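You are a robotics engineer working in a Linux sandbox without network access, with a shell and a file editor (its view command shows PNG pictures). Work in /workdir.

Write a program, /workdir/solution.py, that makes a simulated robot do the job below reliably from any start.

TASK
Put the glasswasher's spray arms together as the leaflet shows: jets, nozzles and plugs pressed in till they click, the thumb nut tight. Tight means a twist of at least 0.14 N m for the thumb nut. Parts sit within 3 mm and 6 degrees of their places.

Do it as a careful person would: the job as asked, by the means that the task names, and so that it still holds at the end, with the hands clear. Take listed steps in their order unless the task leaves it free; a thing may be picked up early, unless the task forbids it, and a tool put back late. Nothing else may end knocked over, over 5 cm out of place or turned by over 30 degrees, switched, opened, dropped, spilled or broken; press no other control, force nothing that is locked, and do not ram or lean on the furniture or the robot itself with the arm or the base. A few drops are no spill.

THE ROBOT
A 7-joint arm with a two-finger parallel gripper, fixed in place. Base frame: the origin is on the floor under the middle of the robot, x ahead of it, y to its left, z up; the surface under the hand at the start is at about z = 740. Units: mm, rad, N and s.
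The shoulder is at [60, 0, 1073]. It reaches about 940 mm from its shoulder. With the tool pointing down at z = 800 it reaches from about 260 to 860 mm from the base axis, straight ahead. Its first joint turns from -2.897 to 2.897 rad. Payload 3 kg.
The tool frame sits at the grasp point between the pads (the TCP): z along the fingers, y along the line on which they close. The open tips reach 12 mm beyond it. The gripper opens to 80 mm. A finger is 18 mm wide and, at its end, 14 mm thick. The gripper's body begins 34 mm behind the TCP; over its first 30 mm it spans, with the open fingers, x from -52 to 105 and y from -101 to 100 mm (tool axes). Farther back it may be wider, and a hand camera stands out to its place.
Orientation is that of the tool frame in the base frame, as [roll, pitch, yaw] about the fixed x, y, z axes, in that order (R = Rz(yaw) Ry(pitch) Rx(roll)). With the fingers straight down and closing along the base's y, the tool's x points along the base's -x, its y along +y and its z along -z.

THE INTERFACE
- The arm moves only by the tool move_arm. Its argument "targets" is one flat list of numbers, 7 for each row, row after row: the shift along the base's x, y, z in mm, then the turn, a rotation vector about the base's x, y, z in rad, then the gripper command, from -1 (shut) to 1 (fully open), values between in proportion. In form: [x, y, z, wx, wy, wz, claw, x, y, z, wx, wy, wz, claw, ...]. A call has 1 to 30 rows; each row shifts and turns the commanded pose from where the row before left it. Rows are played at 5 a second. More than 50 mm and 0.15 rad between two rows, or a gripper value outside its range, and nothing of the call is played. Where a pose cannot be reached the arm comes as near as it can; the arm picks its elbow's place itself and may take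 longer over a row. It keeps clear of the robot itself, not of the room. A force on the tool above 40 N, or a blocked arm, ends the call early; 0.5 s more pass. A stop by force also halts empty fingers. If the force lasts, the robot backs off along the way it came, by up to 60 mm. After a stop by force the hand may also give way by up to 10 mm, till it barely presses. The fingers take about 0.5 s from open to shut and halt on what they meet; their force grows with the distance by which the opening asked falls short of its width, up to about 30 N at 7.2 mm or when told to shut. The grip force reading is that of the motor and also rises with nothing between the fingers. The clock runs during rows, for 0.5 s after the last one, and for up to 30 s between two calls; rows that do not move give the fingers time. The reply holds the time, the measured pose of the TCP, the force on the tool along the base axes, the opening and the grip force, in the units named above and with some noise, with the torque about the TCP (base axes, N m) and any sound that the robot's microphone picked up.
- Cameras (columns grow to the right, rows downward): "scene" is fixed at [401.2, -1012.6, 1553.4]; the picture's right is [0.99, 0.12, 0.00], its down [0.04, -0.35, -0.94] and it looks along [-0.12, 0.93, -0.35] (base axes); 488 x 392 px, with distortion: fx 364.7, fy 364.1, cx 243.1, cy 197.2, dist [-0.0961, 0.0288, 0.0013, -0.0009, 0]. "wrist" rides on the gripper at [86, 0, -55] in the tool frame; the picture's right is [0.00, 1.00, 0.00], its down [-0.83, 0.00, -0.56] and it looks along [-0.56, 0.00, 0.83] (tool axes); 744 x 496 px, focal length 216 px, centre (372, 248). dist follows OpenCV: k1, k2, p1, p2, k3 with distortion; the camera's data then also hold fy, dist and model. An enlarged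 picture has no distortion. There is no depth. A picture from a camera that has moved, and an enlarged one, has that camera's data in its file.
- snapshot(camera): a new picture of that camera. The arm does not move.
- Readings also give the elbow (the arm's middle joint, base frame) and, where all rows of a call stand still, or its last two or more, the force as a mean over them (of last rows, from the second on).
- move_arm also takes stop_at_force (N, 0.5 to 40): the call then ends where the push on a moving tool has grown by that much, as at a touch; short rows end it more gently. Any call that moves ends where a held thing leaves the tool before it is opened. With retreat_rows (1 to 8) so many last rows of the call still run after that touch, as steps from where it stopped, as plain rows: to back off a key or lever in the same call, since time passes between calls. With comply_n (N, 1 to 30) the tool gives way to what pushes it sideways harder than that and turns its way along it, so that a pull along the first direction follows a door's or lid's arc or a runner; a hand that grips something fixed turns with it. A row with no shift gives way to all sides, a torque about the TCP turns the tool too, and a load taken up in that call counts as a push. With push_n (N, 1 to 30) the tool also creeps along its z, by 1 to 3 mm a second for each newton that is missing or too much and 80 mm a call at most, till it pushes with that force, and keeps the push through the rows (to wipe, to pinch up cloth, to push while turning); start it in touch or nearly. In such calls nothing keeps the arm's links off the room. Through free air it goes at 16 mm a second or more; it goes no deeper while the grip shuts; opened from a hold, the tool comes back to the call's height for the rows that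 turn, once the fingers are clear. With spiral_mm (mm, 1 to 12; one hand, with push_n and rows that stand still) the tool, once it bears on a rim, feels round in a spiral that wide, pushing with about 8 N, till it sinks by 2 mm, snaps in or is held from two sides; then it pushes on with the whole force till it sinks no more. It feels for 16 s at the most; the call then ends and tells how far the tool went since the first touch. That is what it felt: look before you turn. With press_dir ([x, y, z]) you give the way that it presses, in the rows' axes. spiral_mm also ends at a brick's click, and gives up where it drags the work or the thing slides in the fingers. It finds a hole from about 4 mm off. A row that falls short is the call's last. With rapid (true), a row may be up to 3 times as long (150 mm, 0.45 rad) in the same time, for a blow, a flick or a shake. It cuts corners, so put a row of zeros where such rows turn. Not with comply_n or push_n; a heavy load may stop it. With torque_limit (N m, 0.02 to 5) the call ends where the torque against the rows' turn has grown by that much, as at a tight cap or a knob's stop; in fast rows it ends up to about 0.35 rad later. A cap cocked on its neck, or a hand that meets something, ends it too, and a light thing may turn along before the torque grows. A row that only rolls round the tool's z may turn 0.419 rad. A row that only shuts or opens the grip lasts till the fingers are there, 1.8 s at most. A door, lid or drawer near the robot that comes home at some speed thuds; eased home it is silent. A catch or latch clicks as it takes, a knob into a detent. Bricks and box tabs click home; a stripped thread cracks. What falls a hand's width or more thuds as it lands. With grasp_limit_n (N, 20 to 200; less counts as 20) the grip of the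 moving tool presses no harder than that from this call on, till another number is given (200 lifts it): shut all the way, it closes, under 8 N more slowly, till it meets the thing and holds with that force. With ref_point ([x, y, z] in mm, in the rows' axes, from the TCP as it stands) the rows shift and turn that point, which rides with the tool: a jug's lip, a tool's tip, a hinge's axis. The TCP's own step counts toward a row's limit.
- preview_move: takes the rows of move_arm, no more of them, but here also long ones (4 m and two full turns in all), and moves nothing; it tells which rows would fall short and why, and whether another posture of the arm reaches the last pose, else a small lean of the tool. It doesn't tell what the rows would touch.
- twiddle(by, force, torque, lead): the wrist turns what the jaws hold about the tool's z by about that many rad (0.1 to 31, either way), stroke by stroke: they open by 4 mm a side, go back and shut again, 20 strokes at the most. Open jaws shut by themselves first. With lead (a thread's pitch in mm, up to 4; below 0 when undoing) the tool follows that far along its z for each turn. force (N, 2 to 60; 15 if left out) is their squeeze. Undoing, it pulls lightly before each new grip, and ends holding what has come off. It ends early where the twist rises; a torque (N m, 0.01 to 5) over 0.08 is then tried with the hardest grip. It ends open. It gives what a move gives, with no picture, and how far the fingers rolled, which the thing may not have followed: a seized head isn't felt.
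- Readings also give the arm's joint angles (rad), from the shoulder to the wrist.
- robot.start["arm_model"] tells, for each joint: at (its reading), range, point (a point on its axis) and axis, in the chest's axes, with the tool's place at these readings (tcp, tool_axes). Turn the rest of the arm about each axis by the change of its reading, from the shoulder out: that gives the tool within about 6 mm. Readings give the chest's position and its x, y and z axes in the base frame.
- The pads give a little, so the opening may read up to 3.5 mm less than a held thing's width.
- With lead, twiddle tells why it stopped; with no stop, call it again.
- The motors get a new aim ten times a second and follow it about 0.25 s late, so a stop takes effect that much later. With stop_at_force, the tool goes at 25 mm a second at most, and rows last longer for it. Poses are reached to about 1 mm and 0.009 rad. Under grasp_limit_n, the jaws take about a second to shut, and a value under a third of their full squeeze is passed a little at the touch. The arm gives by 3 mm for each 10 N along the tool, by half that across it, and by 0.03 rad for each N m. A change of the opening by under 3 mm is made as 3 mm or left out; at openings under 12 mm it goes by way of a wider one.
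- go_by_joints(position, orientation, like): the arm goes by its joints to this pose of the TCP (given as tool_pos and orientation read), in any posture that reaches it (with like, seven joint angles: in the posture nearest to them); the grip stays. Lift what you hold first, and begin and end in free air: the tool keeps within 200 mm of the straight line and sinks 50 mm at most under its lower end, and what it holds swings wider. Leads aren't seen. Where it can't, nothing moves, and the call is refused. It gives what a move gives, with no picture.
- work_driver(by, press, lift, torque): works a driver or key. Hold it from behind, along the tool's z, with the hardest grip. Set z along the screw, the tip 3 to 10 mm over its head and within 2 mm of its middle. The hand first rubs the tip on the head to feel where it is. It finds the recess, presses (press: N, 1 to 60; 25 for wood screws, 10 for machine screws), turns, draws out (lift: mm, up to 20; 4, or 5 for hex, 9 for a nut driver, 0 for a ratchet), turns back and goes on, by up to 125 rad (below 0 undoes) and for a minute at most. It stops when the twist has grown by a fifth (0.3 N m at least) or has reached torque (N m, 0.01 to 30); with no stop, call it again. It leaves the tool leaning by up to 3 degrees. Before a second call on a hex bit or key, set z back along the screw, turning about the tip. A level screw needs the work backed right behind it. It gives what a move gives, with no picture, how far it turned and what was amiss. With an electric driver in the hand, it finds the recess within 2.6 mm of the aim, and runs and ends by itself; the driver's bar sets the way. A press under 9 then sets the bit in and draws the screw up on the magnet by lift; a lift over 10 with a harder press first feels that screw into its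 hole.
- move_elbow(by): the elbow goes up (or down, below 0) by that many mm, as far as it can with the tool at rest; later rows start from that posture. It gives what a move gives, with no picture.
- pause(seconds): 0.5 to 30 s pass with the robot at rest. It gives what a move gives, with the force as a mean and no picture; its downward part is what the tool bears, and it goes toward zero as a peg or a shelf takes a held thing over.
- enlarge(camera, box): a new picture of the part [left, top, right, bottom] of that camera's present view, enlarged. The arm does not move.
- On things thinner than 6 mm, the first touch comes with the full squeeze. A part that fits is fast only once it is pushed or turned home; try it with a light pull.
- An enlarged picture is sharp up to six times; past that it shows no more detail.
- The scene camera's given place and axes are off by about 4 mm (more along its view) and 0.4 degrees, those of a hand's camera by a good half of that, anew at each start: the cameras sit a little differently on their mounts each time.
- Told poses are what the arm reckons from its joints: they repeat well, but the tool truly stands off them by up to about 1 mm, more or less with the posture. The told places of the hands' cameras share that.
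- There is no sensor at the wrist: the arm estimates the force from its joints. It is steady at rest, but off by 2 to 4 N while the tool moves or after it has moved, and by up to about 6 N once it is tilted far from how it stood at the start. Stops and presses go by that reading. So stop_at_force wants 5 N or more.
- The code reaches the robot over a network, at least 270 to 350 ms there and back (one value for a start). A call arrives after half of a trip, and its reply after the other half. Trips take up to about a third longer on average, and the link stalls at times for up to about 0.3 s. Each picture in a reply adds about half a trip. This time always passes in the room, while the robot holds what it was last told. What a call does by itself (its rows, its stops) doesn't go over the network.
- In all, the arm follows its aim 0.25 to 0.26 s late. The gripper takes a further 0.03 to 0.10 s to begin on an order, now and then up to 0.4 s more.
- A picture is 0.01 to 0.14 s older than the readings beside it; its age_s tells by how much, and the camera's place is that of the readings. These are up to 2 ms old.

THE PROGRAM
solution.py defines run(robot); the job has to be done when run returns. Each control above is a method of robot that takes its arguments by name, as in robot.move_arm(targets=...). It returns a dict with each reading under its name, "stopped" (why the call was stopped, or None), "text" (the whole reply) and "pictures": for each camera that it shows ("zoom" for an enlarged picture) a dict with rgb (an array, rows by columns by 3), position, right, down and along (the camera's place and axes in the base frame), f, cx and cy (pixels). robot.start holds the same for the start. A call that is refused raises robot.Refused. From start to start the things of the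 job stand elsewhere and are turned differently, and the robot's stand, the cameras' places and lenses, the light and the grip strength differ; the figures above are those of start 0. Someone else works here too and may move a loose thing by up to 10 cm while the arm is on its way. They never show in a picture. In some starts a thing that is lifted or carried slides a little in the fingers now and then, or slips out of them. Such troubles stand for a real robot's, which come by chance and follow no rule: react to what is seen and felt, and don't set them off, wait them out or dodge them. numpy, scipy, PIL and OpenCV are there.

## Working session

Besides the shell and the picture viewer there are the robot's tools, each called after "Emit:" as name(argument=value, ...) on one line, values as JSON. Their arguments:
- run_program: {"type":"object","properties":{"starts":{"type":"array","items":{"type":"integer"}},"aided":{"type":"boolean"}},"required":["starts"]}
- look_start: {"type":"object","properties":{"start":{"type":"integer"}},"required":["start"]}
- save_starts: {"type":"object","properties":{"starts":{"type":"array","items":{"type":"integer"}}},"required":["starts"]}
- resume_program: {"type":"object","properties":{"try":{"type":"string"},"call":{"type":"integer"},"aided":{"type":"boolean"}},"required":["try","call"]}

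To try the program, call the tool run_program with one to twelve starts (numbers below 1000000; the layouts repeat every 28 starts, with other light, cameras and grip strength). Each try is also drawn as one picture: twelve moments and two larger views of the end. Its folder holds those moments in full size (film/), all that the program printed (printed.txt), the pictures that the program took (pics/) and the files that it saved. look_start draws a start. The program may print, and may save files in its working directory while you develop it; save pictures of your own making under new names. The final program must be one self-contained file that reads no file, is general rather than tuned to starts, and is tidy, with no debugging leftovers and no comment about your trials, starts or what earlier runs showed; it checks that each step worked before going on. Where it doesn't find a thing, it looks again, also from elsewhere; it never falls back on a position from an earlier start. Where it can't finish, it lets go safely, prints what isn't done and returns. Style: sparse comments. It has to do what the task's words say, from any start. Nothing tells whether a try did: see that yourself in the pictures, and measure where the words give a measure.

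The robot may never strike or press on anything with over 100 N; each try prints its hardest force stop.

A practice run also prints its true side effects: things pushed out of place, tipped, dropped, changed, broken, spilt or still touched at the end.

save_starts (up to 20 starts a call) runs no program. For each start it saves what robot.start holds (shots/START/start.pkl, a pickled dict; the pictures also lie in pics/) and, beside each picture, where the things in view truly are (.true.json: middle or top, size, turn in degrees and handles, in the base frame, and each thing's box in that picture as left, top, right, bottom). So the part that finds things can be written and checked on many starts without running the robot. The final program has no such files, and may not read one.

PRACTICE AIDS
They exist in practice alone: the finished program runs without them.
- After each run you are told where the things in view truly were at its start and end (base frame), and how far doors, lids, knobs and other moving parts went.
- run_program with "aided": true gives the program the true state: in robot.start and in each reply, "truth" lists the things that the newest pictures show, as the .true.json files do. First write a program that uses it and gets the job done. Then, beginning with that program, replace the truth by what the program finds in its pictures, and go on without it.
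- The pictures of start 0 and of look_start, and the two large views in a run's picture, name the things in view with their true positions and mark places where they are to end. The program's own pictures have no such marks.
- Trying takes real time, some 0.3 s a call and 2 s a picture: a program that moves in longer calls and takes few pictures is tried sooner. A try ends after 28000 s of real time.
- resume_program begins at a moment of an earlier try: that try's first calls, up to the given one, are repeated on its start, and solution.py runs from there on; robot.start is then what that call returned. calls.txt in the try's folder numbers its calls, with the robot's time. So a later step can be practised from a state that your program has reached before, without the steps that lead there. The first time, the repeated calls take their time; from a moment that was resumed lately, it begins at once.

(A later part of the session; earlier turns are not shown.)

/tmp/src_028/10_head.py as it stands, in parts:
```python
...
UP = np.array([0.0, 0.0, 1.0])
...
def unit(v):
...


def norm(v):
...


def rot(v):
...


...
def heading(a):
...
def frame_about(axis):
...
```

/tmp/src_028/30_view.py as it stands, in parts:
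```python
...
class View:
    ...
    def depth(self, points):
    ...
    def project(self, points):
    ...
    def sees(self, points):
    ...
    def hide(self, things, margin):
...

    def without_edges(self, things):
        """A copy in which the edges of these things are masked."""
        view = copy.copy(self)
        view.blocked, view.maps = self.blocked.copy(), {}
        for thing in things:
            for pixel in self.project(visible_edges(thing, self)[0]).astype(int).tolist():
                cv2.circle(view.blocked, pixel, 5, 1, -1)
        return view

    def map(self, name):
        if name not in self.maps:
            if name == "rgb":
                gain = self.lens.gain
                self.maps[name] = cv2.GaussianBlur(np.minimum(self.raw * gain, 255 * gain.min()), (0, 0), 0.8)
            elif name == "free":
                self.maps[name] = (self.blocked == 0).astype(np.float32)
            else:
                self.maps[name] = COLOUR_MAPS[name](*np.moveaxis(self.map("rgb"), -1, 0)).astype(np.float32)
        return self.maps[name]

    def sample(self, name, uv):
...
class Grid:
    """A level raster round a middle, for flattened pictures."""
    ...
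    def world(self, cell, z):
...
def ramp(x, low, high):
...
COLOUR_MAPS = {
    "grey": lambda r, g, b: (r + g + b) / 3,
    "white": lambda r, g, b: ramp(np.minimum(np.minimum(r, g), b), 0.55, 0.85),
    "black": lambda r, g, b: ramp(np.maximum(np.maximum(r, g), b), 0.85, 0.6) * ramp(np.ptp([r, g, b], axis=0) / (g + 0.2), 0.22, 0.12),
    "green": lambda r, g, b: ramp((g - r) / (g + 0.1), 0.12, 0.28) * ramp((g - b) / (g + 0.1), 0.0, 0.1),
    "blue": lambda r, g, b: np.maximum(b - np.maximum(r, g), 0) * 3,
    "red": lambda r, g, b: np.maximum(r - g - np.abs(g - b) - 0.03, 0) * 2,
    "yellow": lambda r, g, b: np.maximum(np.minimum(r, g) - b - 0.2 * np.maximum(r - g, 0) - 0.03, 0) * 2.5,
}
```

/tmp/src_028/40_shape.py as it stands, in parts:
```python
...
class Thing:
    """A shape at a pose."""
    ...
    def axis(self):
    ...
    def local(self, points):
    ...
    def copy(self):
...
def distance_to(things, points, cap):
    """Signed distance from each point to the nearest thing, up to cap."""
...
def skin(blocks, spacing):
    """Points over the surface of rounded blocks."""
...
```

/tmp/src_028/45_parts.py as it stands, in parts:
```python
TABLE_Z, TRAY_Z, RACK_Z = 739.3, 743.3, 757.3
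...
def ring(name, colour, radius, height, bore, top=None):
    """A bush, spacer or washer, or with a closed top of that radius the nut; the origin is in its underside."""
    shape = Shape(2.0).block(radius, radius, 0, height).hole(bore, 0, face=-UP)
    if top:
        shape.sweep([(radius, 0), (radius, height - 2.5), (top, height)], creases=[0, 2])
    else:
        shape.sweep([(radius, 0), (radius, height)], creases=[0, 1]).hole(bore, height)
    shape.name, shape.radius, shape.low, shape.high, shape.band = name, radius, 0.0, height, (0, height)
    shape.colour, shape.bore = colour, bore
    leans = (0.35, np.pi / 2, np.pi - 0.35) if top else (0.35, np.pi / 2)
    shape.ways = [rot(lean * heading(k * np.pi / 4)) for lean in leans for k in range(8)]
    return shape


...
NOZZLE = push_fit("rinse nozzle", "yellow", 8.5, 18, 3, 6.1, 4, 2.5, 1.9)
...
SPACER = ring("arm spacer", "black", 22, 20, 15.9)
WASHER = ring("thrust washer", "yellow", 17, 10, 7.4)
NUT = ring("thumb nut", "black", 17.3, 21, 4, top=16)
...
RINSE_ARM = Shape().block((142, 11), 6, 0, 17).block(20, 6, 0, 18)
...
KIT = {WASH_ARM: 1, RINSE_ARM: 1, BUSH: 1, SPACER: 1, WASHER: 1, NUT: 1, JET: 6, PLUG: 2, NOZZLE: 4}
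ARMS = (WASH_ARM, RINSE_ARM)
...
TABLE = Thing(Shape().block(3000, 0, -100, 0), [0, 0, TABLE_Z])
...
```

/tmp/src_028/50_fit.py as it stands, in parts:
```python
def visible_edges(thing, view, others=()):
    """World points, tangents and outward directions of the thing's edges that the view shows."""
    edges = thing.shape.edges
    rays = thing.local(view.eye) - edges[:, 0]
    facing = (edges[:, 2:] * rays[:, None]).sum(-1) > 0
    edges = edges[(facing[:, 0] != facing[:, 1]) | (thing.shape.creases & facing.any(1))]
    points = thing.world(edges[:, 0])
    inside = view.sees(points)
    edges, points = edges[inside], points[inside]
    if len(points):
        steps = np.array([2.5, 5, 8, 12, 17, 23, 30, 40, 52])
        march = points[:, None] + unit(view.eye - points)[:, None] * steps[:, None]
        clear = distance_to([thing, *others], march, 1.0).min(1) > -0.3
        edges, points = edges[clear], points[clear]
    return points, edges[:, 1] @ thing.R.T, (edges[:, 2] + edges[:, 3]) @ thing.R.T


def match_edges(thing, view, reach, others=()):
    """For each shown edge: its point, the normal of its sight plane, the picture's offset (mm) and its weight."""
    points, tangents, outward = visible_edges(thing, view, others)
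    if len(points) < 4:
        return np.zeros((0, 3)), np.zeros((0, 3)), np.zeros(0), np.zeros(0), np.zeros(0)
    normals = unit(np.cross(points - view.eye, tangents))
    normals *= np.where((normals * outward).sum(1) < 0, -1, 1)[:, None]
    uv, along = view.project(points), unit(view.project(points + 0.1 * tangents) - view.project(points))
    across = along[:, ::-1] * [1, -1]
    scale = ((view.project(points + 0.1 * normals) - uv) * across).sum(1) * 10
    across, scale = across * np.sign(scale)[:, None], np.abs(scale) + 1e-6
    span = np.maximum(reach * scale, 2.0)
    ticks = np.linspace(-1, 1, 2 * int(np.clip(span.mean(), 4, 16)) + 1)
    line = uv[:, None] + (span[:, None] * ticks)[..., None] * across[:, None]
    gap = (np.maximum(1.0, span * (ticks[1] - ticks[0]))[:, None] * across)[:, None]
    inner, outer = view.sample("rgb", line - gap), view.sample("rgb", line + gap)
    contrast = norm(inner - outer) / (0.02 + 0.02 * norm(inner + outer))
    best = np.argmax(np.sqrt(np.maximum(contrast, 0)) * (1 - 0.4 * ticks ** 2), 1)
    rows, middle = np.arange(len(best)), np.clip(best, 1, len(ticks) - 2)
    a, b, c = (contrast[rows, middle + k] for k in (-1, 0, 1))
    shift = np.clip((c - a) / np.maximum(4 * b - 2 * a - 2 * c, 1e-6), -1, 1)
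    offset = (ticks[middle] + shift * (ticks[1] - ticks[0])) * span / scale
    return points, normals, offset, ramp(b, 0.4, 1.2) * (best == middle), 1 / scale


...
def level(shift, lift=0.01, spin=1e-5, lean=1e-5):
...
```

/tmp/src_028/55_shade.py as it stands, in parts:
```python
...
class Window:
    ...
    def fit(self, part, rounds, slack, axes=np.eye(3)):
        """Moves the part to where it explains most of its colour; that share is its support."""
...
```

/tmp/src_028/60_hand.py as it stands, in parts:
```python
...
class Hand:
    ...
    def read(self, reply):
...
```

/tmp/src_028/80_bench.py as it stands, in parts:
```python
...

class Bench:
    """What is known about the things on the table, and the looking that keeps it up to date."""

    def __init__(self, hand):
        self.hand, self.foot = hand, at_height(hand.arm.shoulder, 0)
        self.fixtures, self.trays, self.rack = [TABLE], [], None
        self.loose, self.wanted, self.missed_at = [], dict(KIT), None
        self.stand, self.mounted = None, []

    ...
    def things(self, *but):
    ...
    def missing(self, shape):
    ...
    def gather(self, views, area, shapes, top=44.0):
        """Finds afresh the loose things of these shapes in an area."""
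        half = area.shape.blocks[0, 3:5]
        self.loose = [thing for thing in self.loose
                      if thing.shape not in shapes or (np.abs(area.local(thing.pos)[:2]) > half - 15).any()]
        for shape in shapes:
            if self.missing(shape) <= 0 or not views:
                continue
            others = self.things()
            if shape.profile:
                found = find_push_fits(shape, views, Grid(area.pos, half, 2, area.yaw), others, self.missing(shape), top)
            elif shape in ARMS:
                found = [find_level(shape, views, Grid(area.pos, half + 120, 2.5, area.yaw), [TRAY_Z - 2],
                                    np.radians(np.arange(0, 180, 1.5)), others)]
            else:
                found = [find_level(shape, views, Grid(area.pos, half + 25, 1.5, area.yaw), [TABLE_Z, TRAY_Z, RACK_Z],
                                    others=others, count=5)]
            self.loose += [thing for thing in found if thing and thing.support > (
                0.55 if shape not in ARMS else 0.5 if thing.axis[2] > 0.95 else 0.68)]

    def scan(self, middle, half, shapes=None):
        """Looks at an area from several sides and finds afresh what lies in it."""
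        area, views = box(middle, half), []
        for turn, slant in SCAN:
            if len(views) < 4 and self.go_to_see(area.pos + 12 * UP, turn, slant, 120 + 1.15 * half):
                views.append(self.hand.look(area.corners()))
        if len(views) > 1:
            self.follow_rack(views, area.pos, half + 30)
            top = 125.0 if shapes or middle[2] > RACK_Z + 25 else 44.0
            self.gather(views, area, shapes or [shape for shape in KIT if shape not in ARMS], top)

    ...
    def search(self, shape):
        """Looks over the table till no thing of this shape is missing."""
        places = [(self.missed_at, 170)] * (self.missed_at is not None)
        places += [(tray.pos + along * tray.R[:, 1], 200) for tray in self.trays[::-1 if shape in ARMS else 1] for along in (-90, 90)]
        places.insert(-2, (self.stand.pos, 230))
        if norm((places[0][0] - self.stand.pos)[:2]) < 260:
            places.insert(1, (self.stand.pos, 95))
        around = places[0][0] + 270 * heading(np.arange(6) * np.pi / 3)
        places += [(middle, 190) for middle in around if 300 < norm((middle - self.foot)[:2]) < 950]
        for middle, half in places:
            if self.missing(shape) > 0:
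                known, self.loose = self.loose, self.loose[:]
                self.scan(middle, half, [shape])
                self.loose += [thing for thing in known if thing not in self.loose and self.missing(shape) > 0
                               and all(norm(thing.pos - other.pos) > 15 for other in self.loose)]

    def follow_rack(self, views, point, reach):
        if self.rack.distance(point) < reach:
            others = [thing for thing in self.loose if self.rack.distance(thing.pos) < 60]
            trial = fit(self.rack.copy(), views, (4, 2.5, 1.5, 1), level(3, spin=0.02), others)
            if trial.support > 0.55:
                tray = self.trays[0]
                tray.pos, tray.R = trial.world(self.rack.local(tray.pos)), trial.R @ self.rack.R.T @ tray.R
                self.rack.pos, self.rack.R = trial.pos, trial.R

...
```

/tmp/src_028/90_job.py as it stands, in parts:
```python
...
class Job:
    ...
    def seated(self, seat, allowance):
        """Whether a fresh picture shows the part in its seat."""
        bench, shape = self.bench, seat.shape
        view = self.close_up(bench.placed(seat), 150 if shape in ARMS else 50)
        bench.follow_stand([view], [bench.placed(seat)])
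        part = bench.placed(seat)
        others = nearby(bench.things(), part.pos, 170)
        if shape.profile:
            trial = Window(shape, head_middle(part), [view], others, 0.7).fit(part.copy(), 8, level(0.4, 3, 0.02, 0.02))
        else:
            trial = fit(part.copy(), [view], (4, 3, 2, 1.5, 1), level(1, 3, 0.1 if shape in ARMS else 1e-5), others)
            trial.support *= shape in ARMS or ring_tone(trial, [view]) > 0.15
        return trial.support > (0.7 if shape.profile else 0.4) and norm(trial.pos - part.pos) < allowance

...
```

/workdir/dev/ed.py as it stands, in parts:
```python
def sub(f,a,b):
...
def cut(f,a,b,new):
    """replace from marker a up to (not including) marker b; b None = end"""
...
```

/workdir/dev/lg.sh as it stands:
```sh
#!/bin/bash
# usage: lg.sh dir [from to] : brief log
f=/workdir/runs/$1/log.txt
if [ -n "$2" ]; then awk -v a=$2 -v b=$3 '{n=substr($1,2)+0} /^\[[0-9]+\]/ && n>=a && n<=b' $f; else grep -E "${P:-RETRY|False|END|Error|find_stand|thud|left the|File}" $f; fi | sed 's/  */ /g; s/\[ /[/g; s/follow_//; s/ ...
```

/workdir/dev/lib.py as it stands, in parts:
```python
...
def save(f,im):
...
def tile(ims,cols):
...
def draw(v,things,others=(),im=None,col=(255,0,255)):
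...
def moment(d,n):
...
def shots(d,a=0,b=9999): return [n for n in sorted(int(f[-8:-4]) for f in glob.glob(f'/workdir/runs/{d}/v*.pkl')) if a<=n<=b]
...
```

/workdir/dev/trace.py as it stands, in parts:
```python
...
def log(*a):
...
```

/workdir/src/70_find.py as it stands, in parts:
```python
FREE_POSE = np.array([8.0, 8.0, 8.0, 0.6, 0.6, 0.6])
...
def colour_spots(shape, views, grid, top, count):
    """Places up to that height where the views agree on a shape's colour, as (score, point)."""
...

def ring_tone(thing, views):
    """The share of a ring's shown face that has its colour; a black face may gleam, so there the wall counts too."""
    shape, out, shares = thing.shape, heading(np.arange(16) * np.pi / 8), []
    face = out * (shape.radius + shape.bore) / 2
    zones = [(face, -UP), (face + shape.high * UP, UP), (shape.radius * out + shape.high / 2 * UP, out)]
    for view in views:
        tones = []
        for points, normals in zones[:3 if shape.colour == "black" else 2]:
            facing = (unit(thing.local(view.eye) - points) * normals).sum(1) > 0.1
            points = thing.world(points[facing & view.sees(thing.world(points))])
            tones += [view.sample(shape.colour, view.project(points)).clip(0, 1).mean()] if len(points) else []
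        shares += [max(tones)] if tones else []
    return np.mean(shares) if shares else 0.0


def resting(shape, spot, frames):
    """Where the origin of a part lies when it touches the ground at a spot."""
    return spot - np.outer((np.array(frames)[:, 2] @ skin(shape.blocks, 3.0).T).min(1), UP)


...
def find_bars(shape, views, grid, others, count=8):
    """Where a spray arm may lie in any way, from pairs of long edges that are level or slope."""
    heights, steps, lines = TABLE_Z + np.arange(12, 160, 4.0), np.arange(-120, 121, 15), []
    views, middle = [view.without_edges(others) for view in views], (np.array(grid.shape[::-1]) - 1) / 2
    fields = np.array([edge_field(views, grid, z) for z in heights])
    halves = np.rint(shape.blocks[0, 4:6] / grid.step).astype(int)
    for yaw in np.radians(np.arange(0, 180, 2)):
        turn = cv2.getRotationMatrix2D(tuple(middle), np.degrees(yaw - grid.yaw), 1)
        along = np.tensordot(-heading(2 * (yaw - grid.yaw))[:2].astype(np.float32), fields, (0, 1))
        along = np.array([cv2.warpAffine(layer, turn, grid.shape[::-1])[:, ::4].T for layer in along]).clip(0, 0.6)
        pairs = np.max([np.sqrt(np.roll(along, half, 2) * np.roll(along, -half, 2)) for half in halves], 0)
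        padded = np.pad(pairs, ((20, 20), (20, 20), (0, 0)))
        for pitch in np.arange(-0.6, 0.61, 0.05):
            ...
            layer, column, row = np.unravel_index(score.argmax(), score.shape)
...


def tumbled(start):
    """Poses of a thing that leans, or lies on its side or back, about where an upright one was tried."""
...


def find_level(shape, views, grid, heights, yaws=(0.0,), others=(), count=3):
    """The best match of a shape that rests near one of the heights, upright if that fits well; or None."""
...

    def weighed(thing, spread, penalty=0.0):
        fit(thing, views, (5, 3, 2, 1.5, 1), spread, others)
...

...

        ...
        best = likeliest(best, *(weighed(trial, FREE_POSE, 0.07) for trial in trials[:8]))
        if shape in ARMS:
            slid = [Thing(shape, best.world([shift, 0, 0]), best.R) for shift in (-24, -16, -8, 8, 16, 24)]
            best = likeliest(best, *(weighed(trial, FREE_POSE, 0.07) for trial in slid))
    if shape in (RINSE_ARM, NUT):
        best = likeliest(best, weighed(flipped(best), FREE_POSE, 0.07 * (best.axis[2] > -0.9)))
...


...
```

View /workdir/pics/m.png

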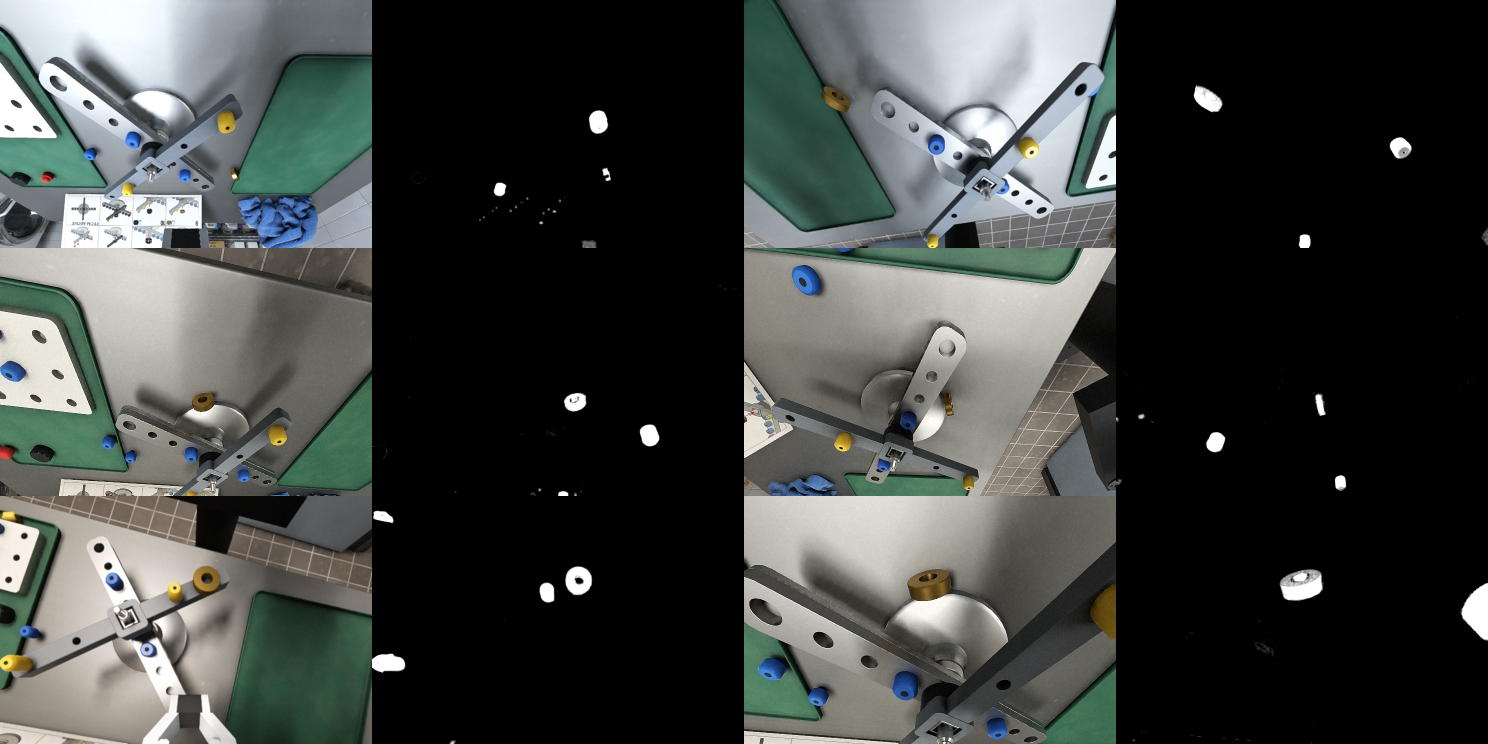

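```bash
cd /workdir; sed -n 33,62p src/55_shade.py; cat dev/s1.py
```

```text
class Window:
    """Small patches of some views round one place, against which a shaded push-fit part is fitted."""

    def __init__(self, shape, middle, views, others, step=1.2):
        lines = np.arange(-24, 24.01, step)
        square = np.stack(np.meshgrid(lines, lines), -1)
        jitter = np.random.default_rng(0).uniform(-0.3, 0.3, square.shape) * step
        depths = np.r_[-60:-24:4, -24:21:1.5, 21:140:7]
        alike = [thing for thing in others if thing.shape.colour == shape.colour]
        self.step, patches = step, []
        for view in views:
            frame = frame_about(unit(middle - view.eye))
            spots = middle + square @ frame[:, :2].T
            wanted = view.sees(spots) & (norm(square) < 24.5)
            if wanted[norm(square) < 12].mean() > 0.25:
                rays = unit(spots - view.eye)
                march = spots[..., None, :] + rays[..., None, :] * depths[:, None]
                own = wanted & (distance_to(alike, march, 3.0).min(-1) > 2)
                cover = np.where(distance_to(others, march[:, :, :39], 1.0) < 0, depths[:39] - 0.7, 99.0).min(-1)
                seen = cv2.GaussianBlur(view.sample(shape.colour, view.project(spots))[..., 0], (0, 0), 0.7)
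                blur = np.hypot(0.7, 1.2 * view.depth(middle) / view.f / step)
                strength = np.percentile(seen[norm(square) < 12], 75) + 0.15
                patches.append((frame, spots + jitter @ frame[:, :2].T, rays, wanted, own, cover, seen / strength, blur))
        self.count = len(patches)
        if patches:
            (self.frames, self.spots, self.rays, self.open, self.wanted, self.cover, self.seen,
             self.blurs) = map(np.array, zip(*patches))

    def compare(self, part):
        """The misfit of each pixel, and its slopes against shifts and turns of the part."""
import sys; sys.path.insert(0,'/workdir/dev')
from lib import *
def setup(d):
    W=pickle.load(open(f'/workdir/runs/{d}/world.pkl','rb')); n=int(d.split('start')[1]); J=job_from(W,n); B=J.bench
    ns=[k for k in shots(d)]; vs=[]
    for k in ns:
        Jk,v=moment(d,k)
        if Jk.bench.rack is None and Jk.bench.stand is not None:
            v.lens=J.hand.lens; v.mount(J.hand.lens.error); v.n=k; vs.append(v)
    return J,vs,n
def ds(t): return f"{t.shape.name.split()[1]} {t.pos.round(0)} t{np.degrees(np.arccos(np.clip(t.axis[2], -1, 1))):.0f} s{t.support:.2f}"
def check(B,n):
    T=[t for t in truth(n)]; out=[]
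    for t in T:
        sh=SH.get(t['name'])
        if sh is None or sh in ARMS or sh is HUB: continue
        c=np.array(t['centre']); m=[(norm(p.world((sh.low+sh.high)/2*UP)-c),p) for p in B.loose if p.shape is sh]
        dist,p=min(m,key=lambda x:x[0]) if m else (999,None)
        if dist>4.5: out.append(f"MISS {t['name']} {c} near {ds(p) if dist<30 else None}")
    return out
if __name__=='__main__':
  for d in sys.argv[1:]:
    J,vs,n=setup(d); B=J.bench; t0=time.time(); B.loose=[t for t in B.loose if t.shape in ARMS]
    B.gather(vs,box(B.trays[0].pos,(290,320),B.trays[0].yaw),[s for s in KIT if s not in ARMS])
    print(d,len(vs),f'{time.time()-t0:.0f}s','missing',[(s.name,B.missing(s)) for s in KIT if B.missing(s)],check(B,n),'weak',[ds(t) for t in B.loose if t.shape not in ARMS and t.support<(.88 if t.shape.profile else .6)],flush=True)
```

```bash
cd /workdir; cat > /tmp/e1.py <<'E'
exec(open('/workdir/dev/ed.py').read())
sub('45_parts.py','"thrust washer", "yellow"','"thrust washer", "brass"')
sub('45_parts.py','''    leans = (0.35, np.pi / 2, np.pi - 0.35) if top else (0.35, np.pi / 2)
''','''    leans = (0.35, 1.0, np.pi / 2, np.pi - 0.35) if top else (0.35, 1.15, np.pi / 2)
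''')
sub('30_view.py','''    "yellow":''','''    "brass": lambda r, g, b: ramp((np.minimum(r, g) - b - 0.3 * np.abs(r - g)) / (g + 0.1), 0.1, 0.35),
    "yellow":''')
sub('55_shade.py','if thing.shape.colour == shape.colour]','if thing.shape is shape or (thing.shape, shape) == (WASHER, NOZZLE)]')
sub('70_find.py','''def tumbled(start):''','''def find_rings(shape, views, grid, others, count=3):
    """Where a ring may lie in any way and at any height, from its colour."""
    spots = [spot for _, spot in colour_spots(shape, views, grid, 125, count + 12) if distance_to(others, spot, 5.0) > -3]
    return [Thing(shape, spot - R @ shape.blocks[0, :3], R) for spot in spots[:count] for R in (np.eye(3), *shape.ways)]


def tumbled(start):''')
cut('70_find.py','    def weighed(thing, spread','''        if shape in ARMS:
            slid''','''    def weighed(thing, spread, penalty=0.0, reaches=(5, 3, 2, 1.5, 1)):
        fit(thing, views, reaches, spread, others)
        if shape.ways:
            gap = distance_to([TABLE, *others], thing.world(skin(shape.blocks, 6.0)), 12.0).min()
            sag = 4 * (shape in ARMS or thing.pos[2] > TABLE_Z + 80)
            tone = ramp(ring_tone(thing, views), 0.1, 0.7) if shape.colour else 1.0
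            thing.support = thing.support * tone * (-3.5 - sag < gap < 5 or -reaches[-1] * 4.5 < gap < reaches[-1] * 5) - penalty
        return thing

    def likeliest(*things):
        return max(things, key=lambda thing: thing.support)

    best = likeliest(*(weighed(start.copy(), level(10, 3, 0.1 if len(yaws) > 1 else 1e-5)) for start in starts))
    if shape.ways and best.support < 0.8:
        trials = sum(map(tumbled, starts[:3]), (find_bars if shape in ARMS else find_rings)(shape, views, grid, others))
        trials = sorted((weighed(trial, FREE_POSE, 0.0, (12, 8, 5, 3, 2)) for trial in trials), key=lambda trial: -trial.support)
        best = likeliest(best, *(weighed(trial, FREE_POSE, 0.07) for trial in trials[:8]))
''')
sub('70_find.py','''            thing.support = thing.support * tone * (-3.5 - sag < gap < 5 or -reaches[-1] * 4.5 < gap < reaches[-1] * 5) - penalty
''','''            thing.support = thing.support * tone * (-sag - 4.5 * reaches[-1] < gap < 5.5 * reaches[-1]) - penalty
''')
E
python3 /tmp/e1.py; cat > /tmp/t5.py <<'E'
exec(open('/workdir/dev/lib.py').read())
import re
def ds(t): return t and f"{t.pos.round(0)} ax{t.axis.round(2)} s{t.support:.2f}"
for d,a,b,shape in eval(sys.argv[1]):
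  for l in open(f'/workdir/runs/{d}/log.txt'):
    m=re.match(r'\[(\d+)\] scan: \[(.*?)\] (\d+)',l)
    if m and a<=int(m[1])<=b:
        n=int(m[1]); ns=shots(d,n-7,n)
        if len(ns)<2: continue
        vs=[moment(d,k) for k in ns]; B=vs[0][0].bench; vs=[v for _,v in vs]
        B.loose=[t for t in B.loose if t.shape is not shape]; others=B.things()
        mid=np.array(m[2].split(),float); t0=time.time(); grid=Grid(mid,int(m[3])+25,1.5)
        r=find_level(shape,vs,grid,[TABLE_Z, TRAY_Z, RACK_Z],others=others,count=5)
        print(d,n,mid.round(),m[3],len(vs),ds(r),r and round(ring_tone(r,vs),2),f'{time.time()-t0:.0f}s',flush=True)
E
OMP_NUM_THREADS=1 python3 /tmp/t5.py "[('028_start22',364,470,WASHER)]" & OMP_NUM_THREADS=1 python3 /tmp/t5.py "[('028_start24',350,400,WASHER),('028_start26',416,460,WASHER),('028_start1',196,215,SPACER),('028_start1',491,510,NUT)]" > /tmp/o2; wait; cat /tmp/o2; W=150 dev/lg.sh 028_start1 196 215 | grep scan;  W=150 dev/lg.sh 028_start1 491 510 | grep scan
```

```text
028_start22 371 [ 48. 613. 926.] 170 4 [-71. 727. 755.] ax[-0.81 -0.58  0.  ] s0.56 0.57 8s
028_start22 379 [ 98. 605. 739.] 95 4 None None 9s
028_start22 387 [391. 546. 739.] 200 4 None None 9s
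028_start22 395 [390. 726. 739.] 200 4 None None 7s
028_start22 403 [ 98. 605. 739.] 230 4 [-82. 722. 753.] ax[0.9  0.28 0.32] s0.46 0.65 8s
028_start22 411 [-212.  571.  739.] 200 4 [-79. 720. 755.] ax[0.78 0.62 0.03] s0.81 0.77 7s
028_start22 419 [-213.  751.  739.] 200 4 [-74. 728. 755.] ax[-0.3  -0.94  0.18] s0.44 0.68 7s
028_start22 427 [318. 613. 926.] 190 4 None None 8s
028_start22 435 [183. 847. 926.] 190 4 [ 53. 644. 771.] ax[0.73 0.58 0.37] s0.71 0.97 4s
028_start22 468 [ 52. 646. 762.] 80 3 None None 7s
028_start24 357 [350. 403. 926.] 170 4 [341. 386. 756.] ax[0.41 0.91 0.04] s0.63 0.78 7s
028_start24 365 [378. 462. 739.] 95 4 [274. 416. 846.] ax[-0.98 -0.    0.22] s0.31 0.71 7s
028_start24 374 [519. 181. 739.] 200 4 [342. 386. 756.] ax[0.45 0.89 0.06] s0.75 0.94 7s
028_start24 382 [647. 308. 739.] 200 4 [443. 473. 857.] ax[0.16 0.31 0.93] s0.60 0.75 5s
028_start24 390 [378. 462. 739.] 230 4 [346. 396. 761.] ax[-0.49 -0.83  0.25] s0.38 0.8 10s
028_start24 398 [ 80. 627. 739.] 200 4 [245. 429. 855.] ax[ 0.1  -0.19  0.98] s0.54 0.71 6s
028_start26 423 [-31. 523. 927.] 170 4 [-48. 508. 837.] ax[-0.03 -0.08  1.  ] s0.78 0.92 10s
028_start26 431 [ 31. 581. 738.] 95 4 None None 8s
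028_start26 439 [391. 496. 739.] 200 4 [363. 428. 765.] ax[ 0.06 -0.94  0.34] s0.31 0.54 8s
028_start26 447 [392. 676. 739.] 200 4 None None 6s
028_start26 455 [ 31. 581. 738.] 230 4 None None 7s
028_start1 204 [213. 452. 931.] 170 4 [209. 446. 739.] ax[-0. -0.  1.] s0.79 0.65 10s
028_start1 499 [225. 500. 928.] 170 4 [159. 500. 753.] ax[-0.55  0.18  0.82] s0.51 0.75 11s
028_start1 507 [299. 483. 739.] 95 4 [305. 369. 839.] ax[ 0.63 -0.07 -0.77] s0.35 0.73 9s
[204] scan: [213.4 451.5 930.8] 170 new: [arm spacer [208.8 445.9 739.4] t0 s0.79] gone: [] (6s)
[499] scan: [224.8 500. 927.5] 170 new: [] gone: [] (5s)
[507] scan: [299.3 482.95 739.35] 95 new: [] gone: [] (7s)
```

```bash
cd /workdir; cat > /tmp/a2.py <<'E'
exec(open('/workdir/dev/lib.py').read())
ims=[]
for d,n,p,ax in (('028_start22',435,[53,644,771],[.73,.58,.37]),('028_start24',382,[443,473,857],[.16,.31,.93]),('028_start1',499,[159,500,753],[-.55,.18,.82])):
  for k in shots(d,n-7,n):
    J,v=moment(d,k); t=Thing(WASHER if n<490 else NUT,p,frame_about(unit(ax))); ims+=[draw(v,[t],J.bench.things())]
save('/workdir/pics/m.png',cv2.resize(tile(ims,4),None,fx=.5,fy=.5,interpolation=cv2.INTER_AREA))
E
OMP_NUM_THREADS=1 python3 /tmp/a2.py;  W=150 dev/lg.sh 028_start1 491 640 | grep scan | head
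```

```text
[499] scan: [224.8 500. 927.5] 170 new: [] gone: [] (5s)
[507] scan: [299.3 482.95 739.35] 95 new: [] gone: [] (7s)
[515] scan: [546.1 227.08 739.5 ] 200 new: [] gone: [] (5s)
[523] scan: [678.77 348.73 739.5 ] 200 new: [] gone: [] (4s)
[531] scan: [299.3 482.95 739.35] 230 new: [] gone: [] (6s)
[539] scan: [130.23 653.05 739.3 ] 200 new: [thumb nut [215.7 491.9 748.2] t23 s0.58] gone: [] (6s)
[570] scan: [215.67 491.92 748.19] 80 new: [thumb nut [210.2 473.8 766.9] t152 s0.82] gone: [thumb nut [215.7 491.9 748.2] t23 s0.58] (6s)
[600] scan: [143.54 622.5 766.74] 70 new: [thumb nut [136.3 622.8 761.1] t90 s0.89] gone: [] (7s)
```

View /workdir/pics/m.png

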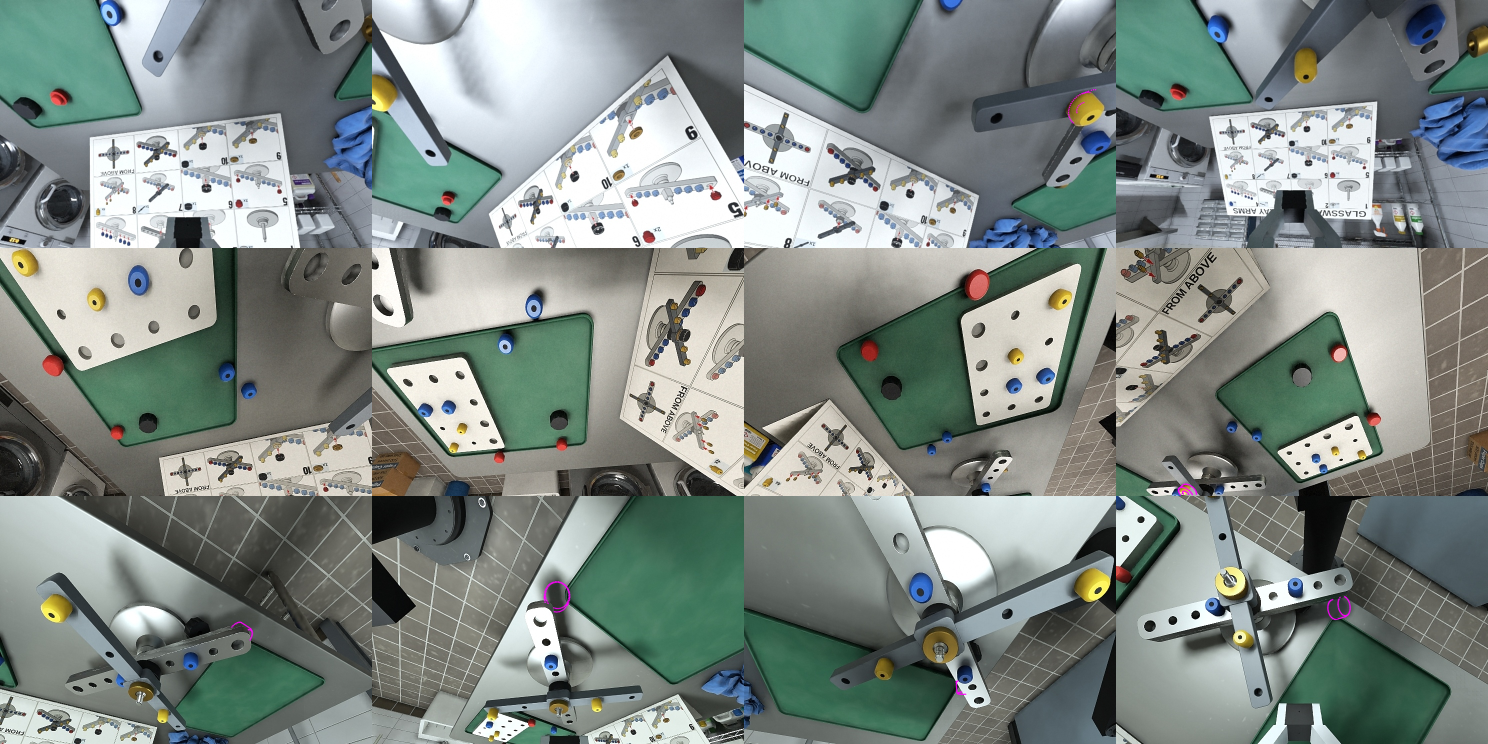

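```bash
cd /workdir; cat > /tmp/e1.py <<'E'
exec(open('/workdir/dev/ed.py').read())
cut('30_view.py','    def without_edges(self, things):','    def map(self','''    def without(self, things=(), edges_of=()):
        """A copy in which some things, and the edges of others, are masked."""
        view = copy.copy(self)
        view.blocked, view.maps = self.blocked.copy(), {}
        view.hide([thing for thing in things if self.depth(thing.pos) > 30], 3.0)
        for thing in edges_of:
            for pixel in self.project(visible_edges(thing, self)[0]).astype(int).tolist():
                cv2.circle(view.blocked, pixel, 5, 1, -1)
        return view

''')
sub('70_find.py','view.without_edges(others)','view.without(edges_of=others)')
sub('50_fit.py','''def visible_edges(thing''','''def in_sight(points, view, things):
    """Which points lie in the picture with none of the things in front of them."""
    steps = np.array([2.5, 5, 8, 12, 17, 23, 30, 40, 52, 66, 80, 95, 110])
    march = points[:, None] + unit(view.eye - points)[:, None] * steps[:, None]
    march[steps > norm(view.eye - points)[:, None] - 10] = view.eye
    return view.sees(points) & (distance_to(things, march, 1.0).min(1) > -0.3)


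def visible_edges(thing''')
cut('50_fit.py','''    points = thing.world(edges[:, 0])
    inside''','\n\ndef match_edges','''    edges = edges[view.sees(thing.world(edges[:, 0]))]
    edges = edges[in_sight(thing.world(edges[:, 0]), view, [thing, *others])]
    return thing.world(edges[:, 0]), edges[:, 1] @ thing.R.T, (edges[:, 2] + edges[:, 3]) @ thing.R.T
''')
sub('50_fit.py','''    """Which points lie in the picture with none of the things in front of them."""
''','''    """Which points have none of the things in front of them."""
''')
sub('50_fit.py','''    march[steps > norm(view.eye - points)[:, None] - 10] = view.eye
    return view.sees(points) & (distance_to(things, march, 1.0).min(1) > -0.3)
''','''    return distance_to(things, march, 1.0).min(1) > -0.3
''')
cut('70_find.py','def ring_tone(','def resting','''def ring_tones(thing, views, others=()):
    """Per view, the share of a ring's shown face that has its colour; a face may gleam, so a dark wall counts too."""
    shape, out, shares = thing.shape, heading(np.arange(16) * np.pi / 8), []
    face = out * (shape.radius + shape.bore) / 2
    zones = [(face, -UP), (face + shape.high * UP, UP), (shape.radius * out + shape.high / 2 * UP, out)]
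    for view in views:
        tones = []
        for points, normals in zones[:2 if shape.colour == "white" else 3]:
            facing = (unit(thing.local(view.eye) - points) * normals).sum(1) > 0.1
            points = thing.world(points)
            points = points[facing & view.sees(points) & in_sight(points, view, others)]
            tones += [view.sample(shape.colour, view.project(points)).clip(0, 1).mean()] if len(points) > 2 else []
        shares += [max(tones)] if tones else []
    return shares


''')
sub('70_find.py','''            tone = ramp(ring_tone(thing, views), 0.1, 0.7) if shape.colour else 1.0
''','''            tones = ring_tones(thing, views, others) if shape.colour else [1.0, 1.0]
            tone = ramp(np.mean(tones), 0.1, 0.7) if len(tones) > 1 else 0.0
''')
sub('90_job.py','ring_tone(trial, [view]) > 0.15','sum(ring_tones(trial, [view])) > 0.15')
cut('70_find.py','''        if shape in ARMS:
            slid''','    if shape in (RINSE_ARM, NUT)','''        best = likeliest(best, *(weighed(trial, FREE_POSE, 0.07) for trial in shaken(best)))
''')
sub('70_find.py','''def find_level(shape''','''def shaken(thing):
    """Poses near a match in which like edges may have been mixed up."""
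    if thing.shape in ARMS:
        return [Thing(thing.shape, thing.world([shift, 0, 0]), thing.R) for shift in (-24, -16, -8, 8, 16, 24)]
    middle, turns = thing.shape.blocks[0, :3], thing.R @ rot(0.45 * heading(np.arange(6) * np.pi / 3))
    return [Thing(thing.shape, thing.world(middle + shift * UP) - R @ middle, R) for shift in (-6, 0, 6) for R in (thing.R, *turns)]


def find_level(shape''')
cut('80_bench.py','''            else:
                found = [find_level(shape, views, Grid(area.pos, half + 25''','    def scan(self','''            else:
                shown = [view.without([thing for thing in others if (thing.shape, shape) == (NOZZLE, WASHER)]) for view in views]
                found = [find_level(shape, shown, Grid(area.pos, half + 25, 1.5, area.yaw), [TABLE_Z, TRAY_Z, RACK_Z],
                                    others=others, count=5)]
            for thing in filter(None, found):
                sure = thing.support > (0.55 if shape not in ARMS else 0.5 if rests_level(thing) else 0.68)
                (self.loose if sure else self.hints).append(thing)

''')
sub('80_bench.py','''class Bench:''','''def rests_level(thing):
    return thing.axis[2] > 0.95 and abs(thing.pos[2] - TRAY_Z) < 6.5


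class Bench:''')
sub('80_bench.py','''        self.loose, self.wanted, self.missed_at = [], dict(KIT), None
''','''        self.loose, self.wanted, self.missed_at, self.hints = [], dict(KIT), None, []
''')
cut('80_bench.py','''        for middle, half in places:''','    def follow_rack','''        for middle, half in places:
            self.hints = []
            self.scan_for(shape, middle, half)
            for hint in self.hints[:1]:
                self.scan_for(shape, hint.pos, 180 if shape in ARMS else 80)

    def scan_for(self, shape, middle, half):
        """Scans for a missing thing without forgetting those of its kind that are known."""
        if self.missing(shape) > 0:
            known, self.loose = self.loose, self.loose[:]
            self.scan(middle, half, [shape])
            self.loose += [thing for thing in known if thing not in self.loose and self.missing(shape) > 0
                           and all(norm(thing.pos - other.pos) > 15 for other in self.loose)]

''')
E
python3 /tmp/e1.py; sed -i 's/r=find_level(shape,vs,grid/vs=[v.without([t for t in others if (t.shape,shape)==(NOZZLE,WASHER)]) for v in vs]; r=find_level(shape,vs,grid/; s/round(ring_tone(r,vs),2)/np.round(ring_tones(r,vs,others),2)/' /tmp/t5.py
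OMP_NUM_THREADS=1 python3 /tmp/t5.py "[('028_start22',364,470,WASHER),('028_start1',196,215,SPACER),('028_start1',491,600,NUT)]" & OMP_NUM_THREADS=1 python3 /tmp/t5.py "[('028_start24',350,400,WASHER),('028_start26',416,460,WASHER)]" > /tmp/o2; wait; cat /tmp/o2; grep -n "ring_tone\|without" dev/trace.py
```

```text
028_start22 371 [ 48. 613. 926.] 170 4 [-79. 721. 755.] ax[0.81 0.58 0.  ] s0.79 [0.7  0.86 0.78 0.9 ] 11s
028_start22 379 [ 98. 605. 739.] 95 4 None None 9s
028_start22 387 [391. 546. 739.] 200 4 None None 7s
028_start22 395 [390. 726. 739.] 200 4 None None 6s
028_start22 403 [ 98. 605. 739.] 230 4 [-71. 727. 755.] ax[-0.81 -0.59  0.  ] s0.77 [0.59 0.67 0.69 0.96] 10s
028_start22 411 [-212.  571.  739.] 200 4 [-79. 720. 755.] ax[0.78 0.62 0.02] s0.81 [0.69 0.78 0.75 0.87] 9s
028_start22 419 [-213.  751.  739.] 200 4 [-73. 726. 756.] ax[-0.8  -0.6   0.01] s0.69 [0.74 0.79 0.74 0.53] 8s
028_start22 427 [318. 613. 926.] 190 4 None None 8s
028_start22 435 [183. 847. 926.] 190 4 [-20. 687. 796.] ax[-0.51 -0.46  0.73] s0.35 [0. 1.] 7s
028_start22 468 [ 52. 646. 762.] 80 3 None None 7s
028_start1 204 [213. 452. 931.] 170 4 [209. 446. 739.] ax[-0. -0.  1.] s0.87 [1.   0.75 1.   0.18] 1s
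028_start1 499 [225. 500. 928.] 170 4 [245. 513. 770.] ax[ 0.3  -0.92  0.26] s0.60 [1. 1.] 14s
028_start1 507 [299. 483. 739.] 95 4 [253. 475. 769.] ax[-0.23 -0.97 -0.05] s0.45 [1. 1.] 16s
028_start1 515 [546. 227. 740.] 200 4 None None 10s
028_start1 523 [679. 349. 740.] 200 4 [889. 158. 757.] ax[ 0.55 -0.55  0.63] s0.47 [1.   0.95] 11s
028_start1 531 [299. 483. 739.] 230 4 [409. 496. 747.] ax[0.52 0.16 0.84] s0.71 [1. 1. 1.] 13s
028_start1 539 [130. 653. 739.] 200 4 [211. 497. 753.] ax[ 0.29 -0.7   0.66] s0.60 [1.   0.82 1.  ] 12s
028_start1 570 [216. 492. 748.] 80 4 [210. 474. 767.] ax[ 0.46  0.07 -0.89] s0.82 [1. 1. 1. 1.] 17s
028_start1 600 [144. 622. 767.] 70 4 [136. 623. 761.] ax[0.9  0.43 0.01] s0.89 [0.98 0.88 0.99 0.88] 13s
028_start24 357 [350. 403. 926.] 170 4 [341. 386. 756.] ax[0.41 0.91 0.04] s0.73 [1.   0.39 0.86 0.72] 11s
028_start24 365 [378. 462. 739.] 95 4 [341. 386. 756.] ax[0.41 0.91 0.02] s0.64 [0.87 0.36 0.66] 11s
028_start24 374 [519. 181. 739.] 200 4 [342. 386. 756.] ax[0.45 0.89 0.05] s0.79 [1.   0.88 0.72] 10s
028_start24 382 [647. 308. 739.] 200 4 None None 7s
028_start24 390 [378. 462. 739.] 230 4 [341. 386. 756.] ax[0.41 0.91 0.03] s0.73 [0.97 0.82 0.68] 11s
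028_start24 398 [ 80. 627. 739.] 200 4 [326. 413. 765.] ax[-0.87 -0.5   0.05] s0.30 [0.39 0.59] 10s
028_start26 423 [-31. 523. 927.] 170 4 [-48. 508. 837.] ax[-0.02 -0.09  1.  ] s0.82 [1.   0.68 1.   1.  ] 11s
028_start26 431 [ 31. 581. 738.] 95 4 None None 10s
028_start26 439 [391. 496. 739.] 200 4 None None 11s
028_start26 447 [392. 676. 739.] 200 4 None None 7s
028_start26 455 [ 31. 581. 738.] 230 4 [-27. 515. 851.] ax[-0.61  0.72  0.33] s0.34 [0.56 0.   0.95 0.91] 12s
```

```bash
cd /workdir; cat > /tmp/a2.py <<'E'
exec(open('/workdir/dev/lib.py').read())
COLOUR_MAPS['coal']=lambda r,g,b: ramp(np.maximum(np.maximum(r,g),b),0.45,0.25)*ramp(np.ptp([r, g, b], axis=0) / (g + 0.2), 0.22, 0.12)
ims=[]
for d,n in (('028_start1',499),('028_start1',531),('028_start1',204)):
  for k in shots(d,n-7,n)[:2]:
    J,v=moment(d,k); ims+=[v.raw,np.repeat((v.map('black')*120+v.map('coal')*135).astype(np.uint8)[...,None],3,2)]
save('/workdir/pics/m.png',cv2.resize(tile(ims,4),None,fx=.5,fy=.5,interpolation=cv2.INTER_AREA))
E
OMP_NUM_THREADS=1 python3 /tmp/a2.py
```

```text
(no output)
```

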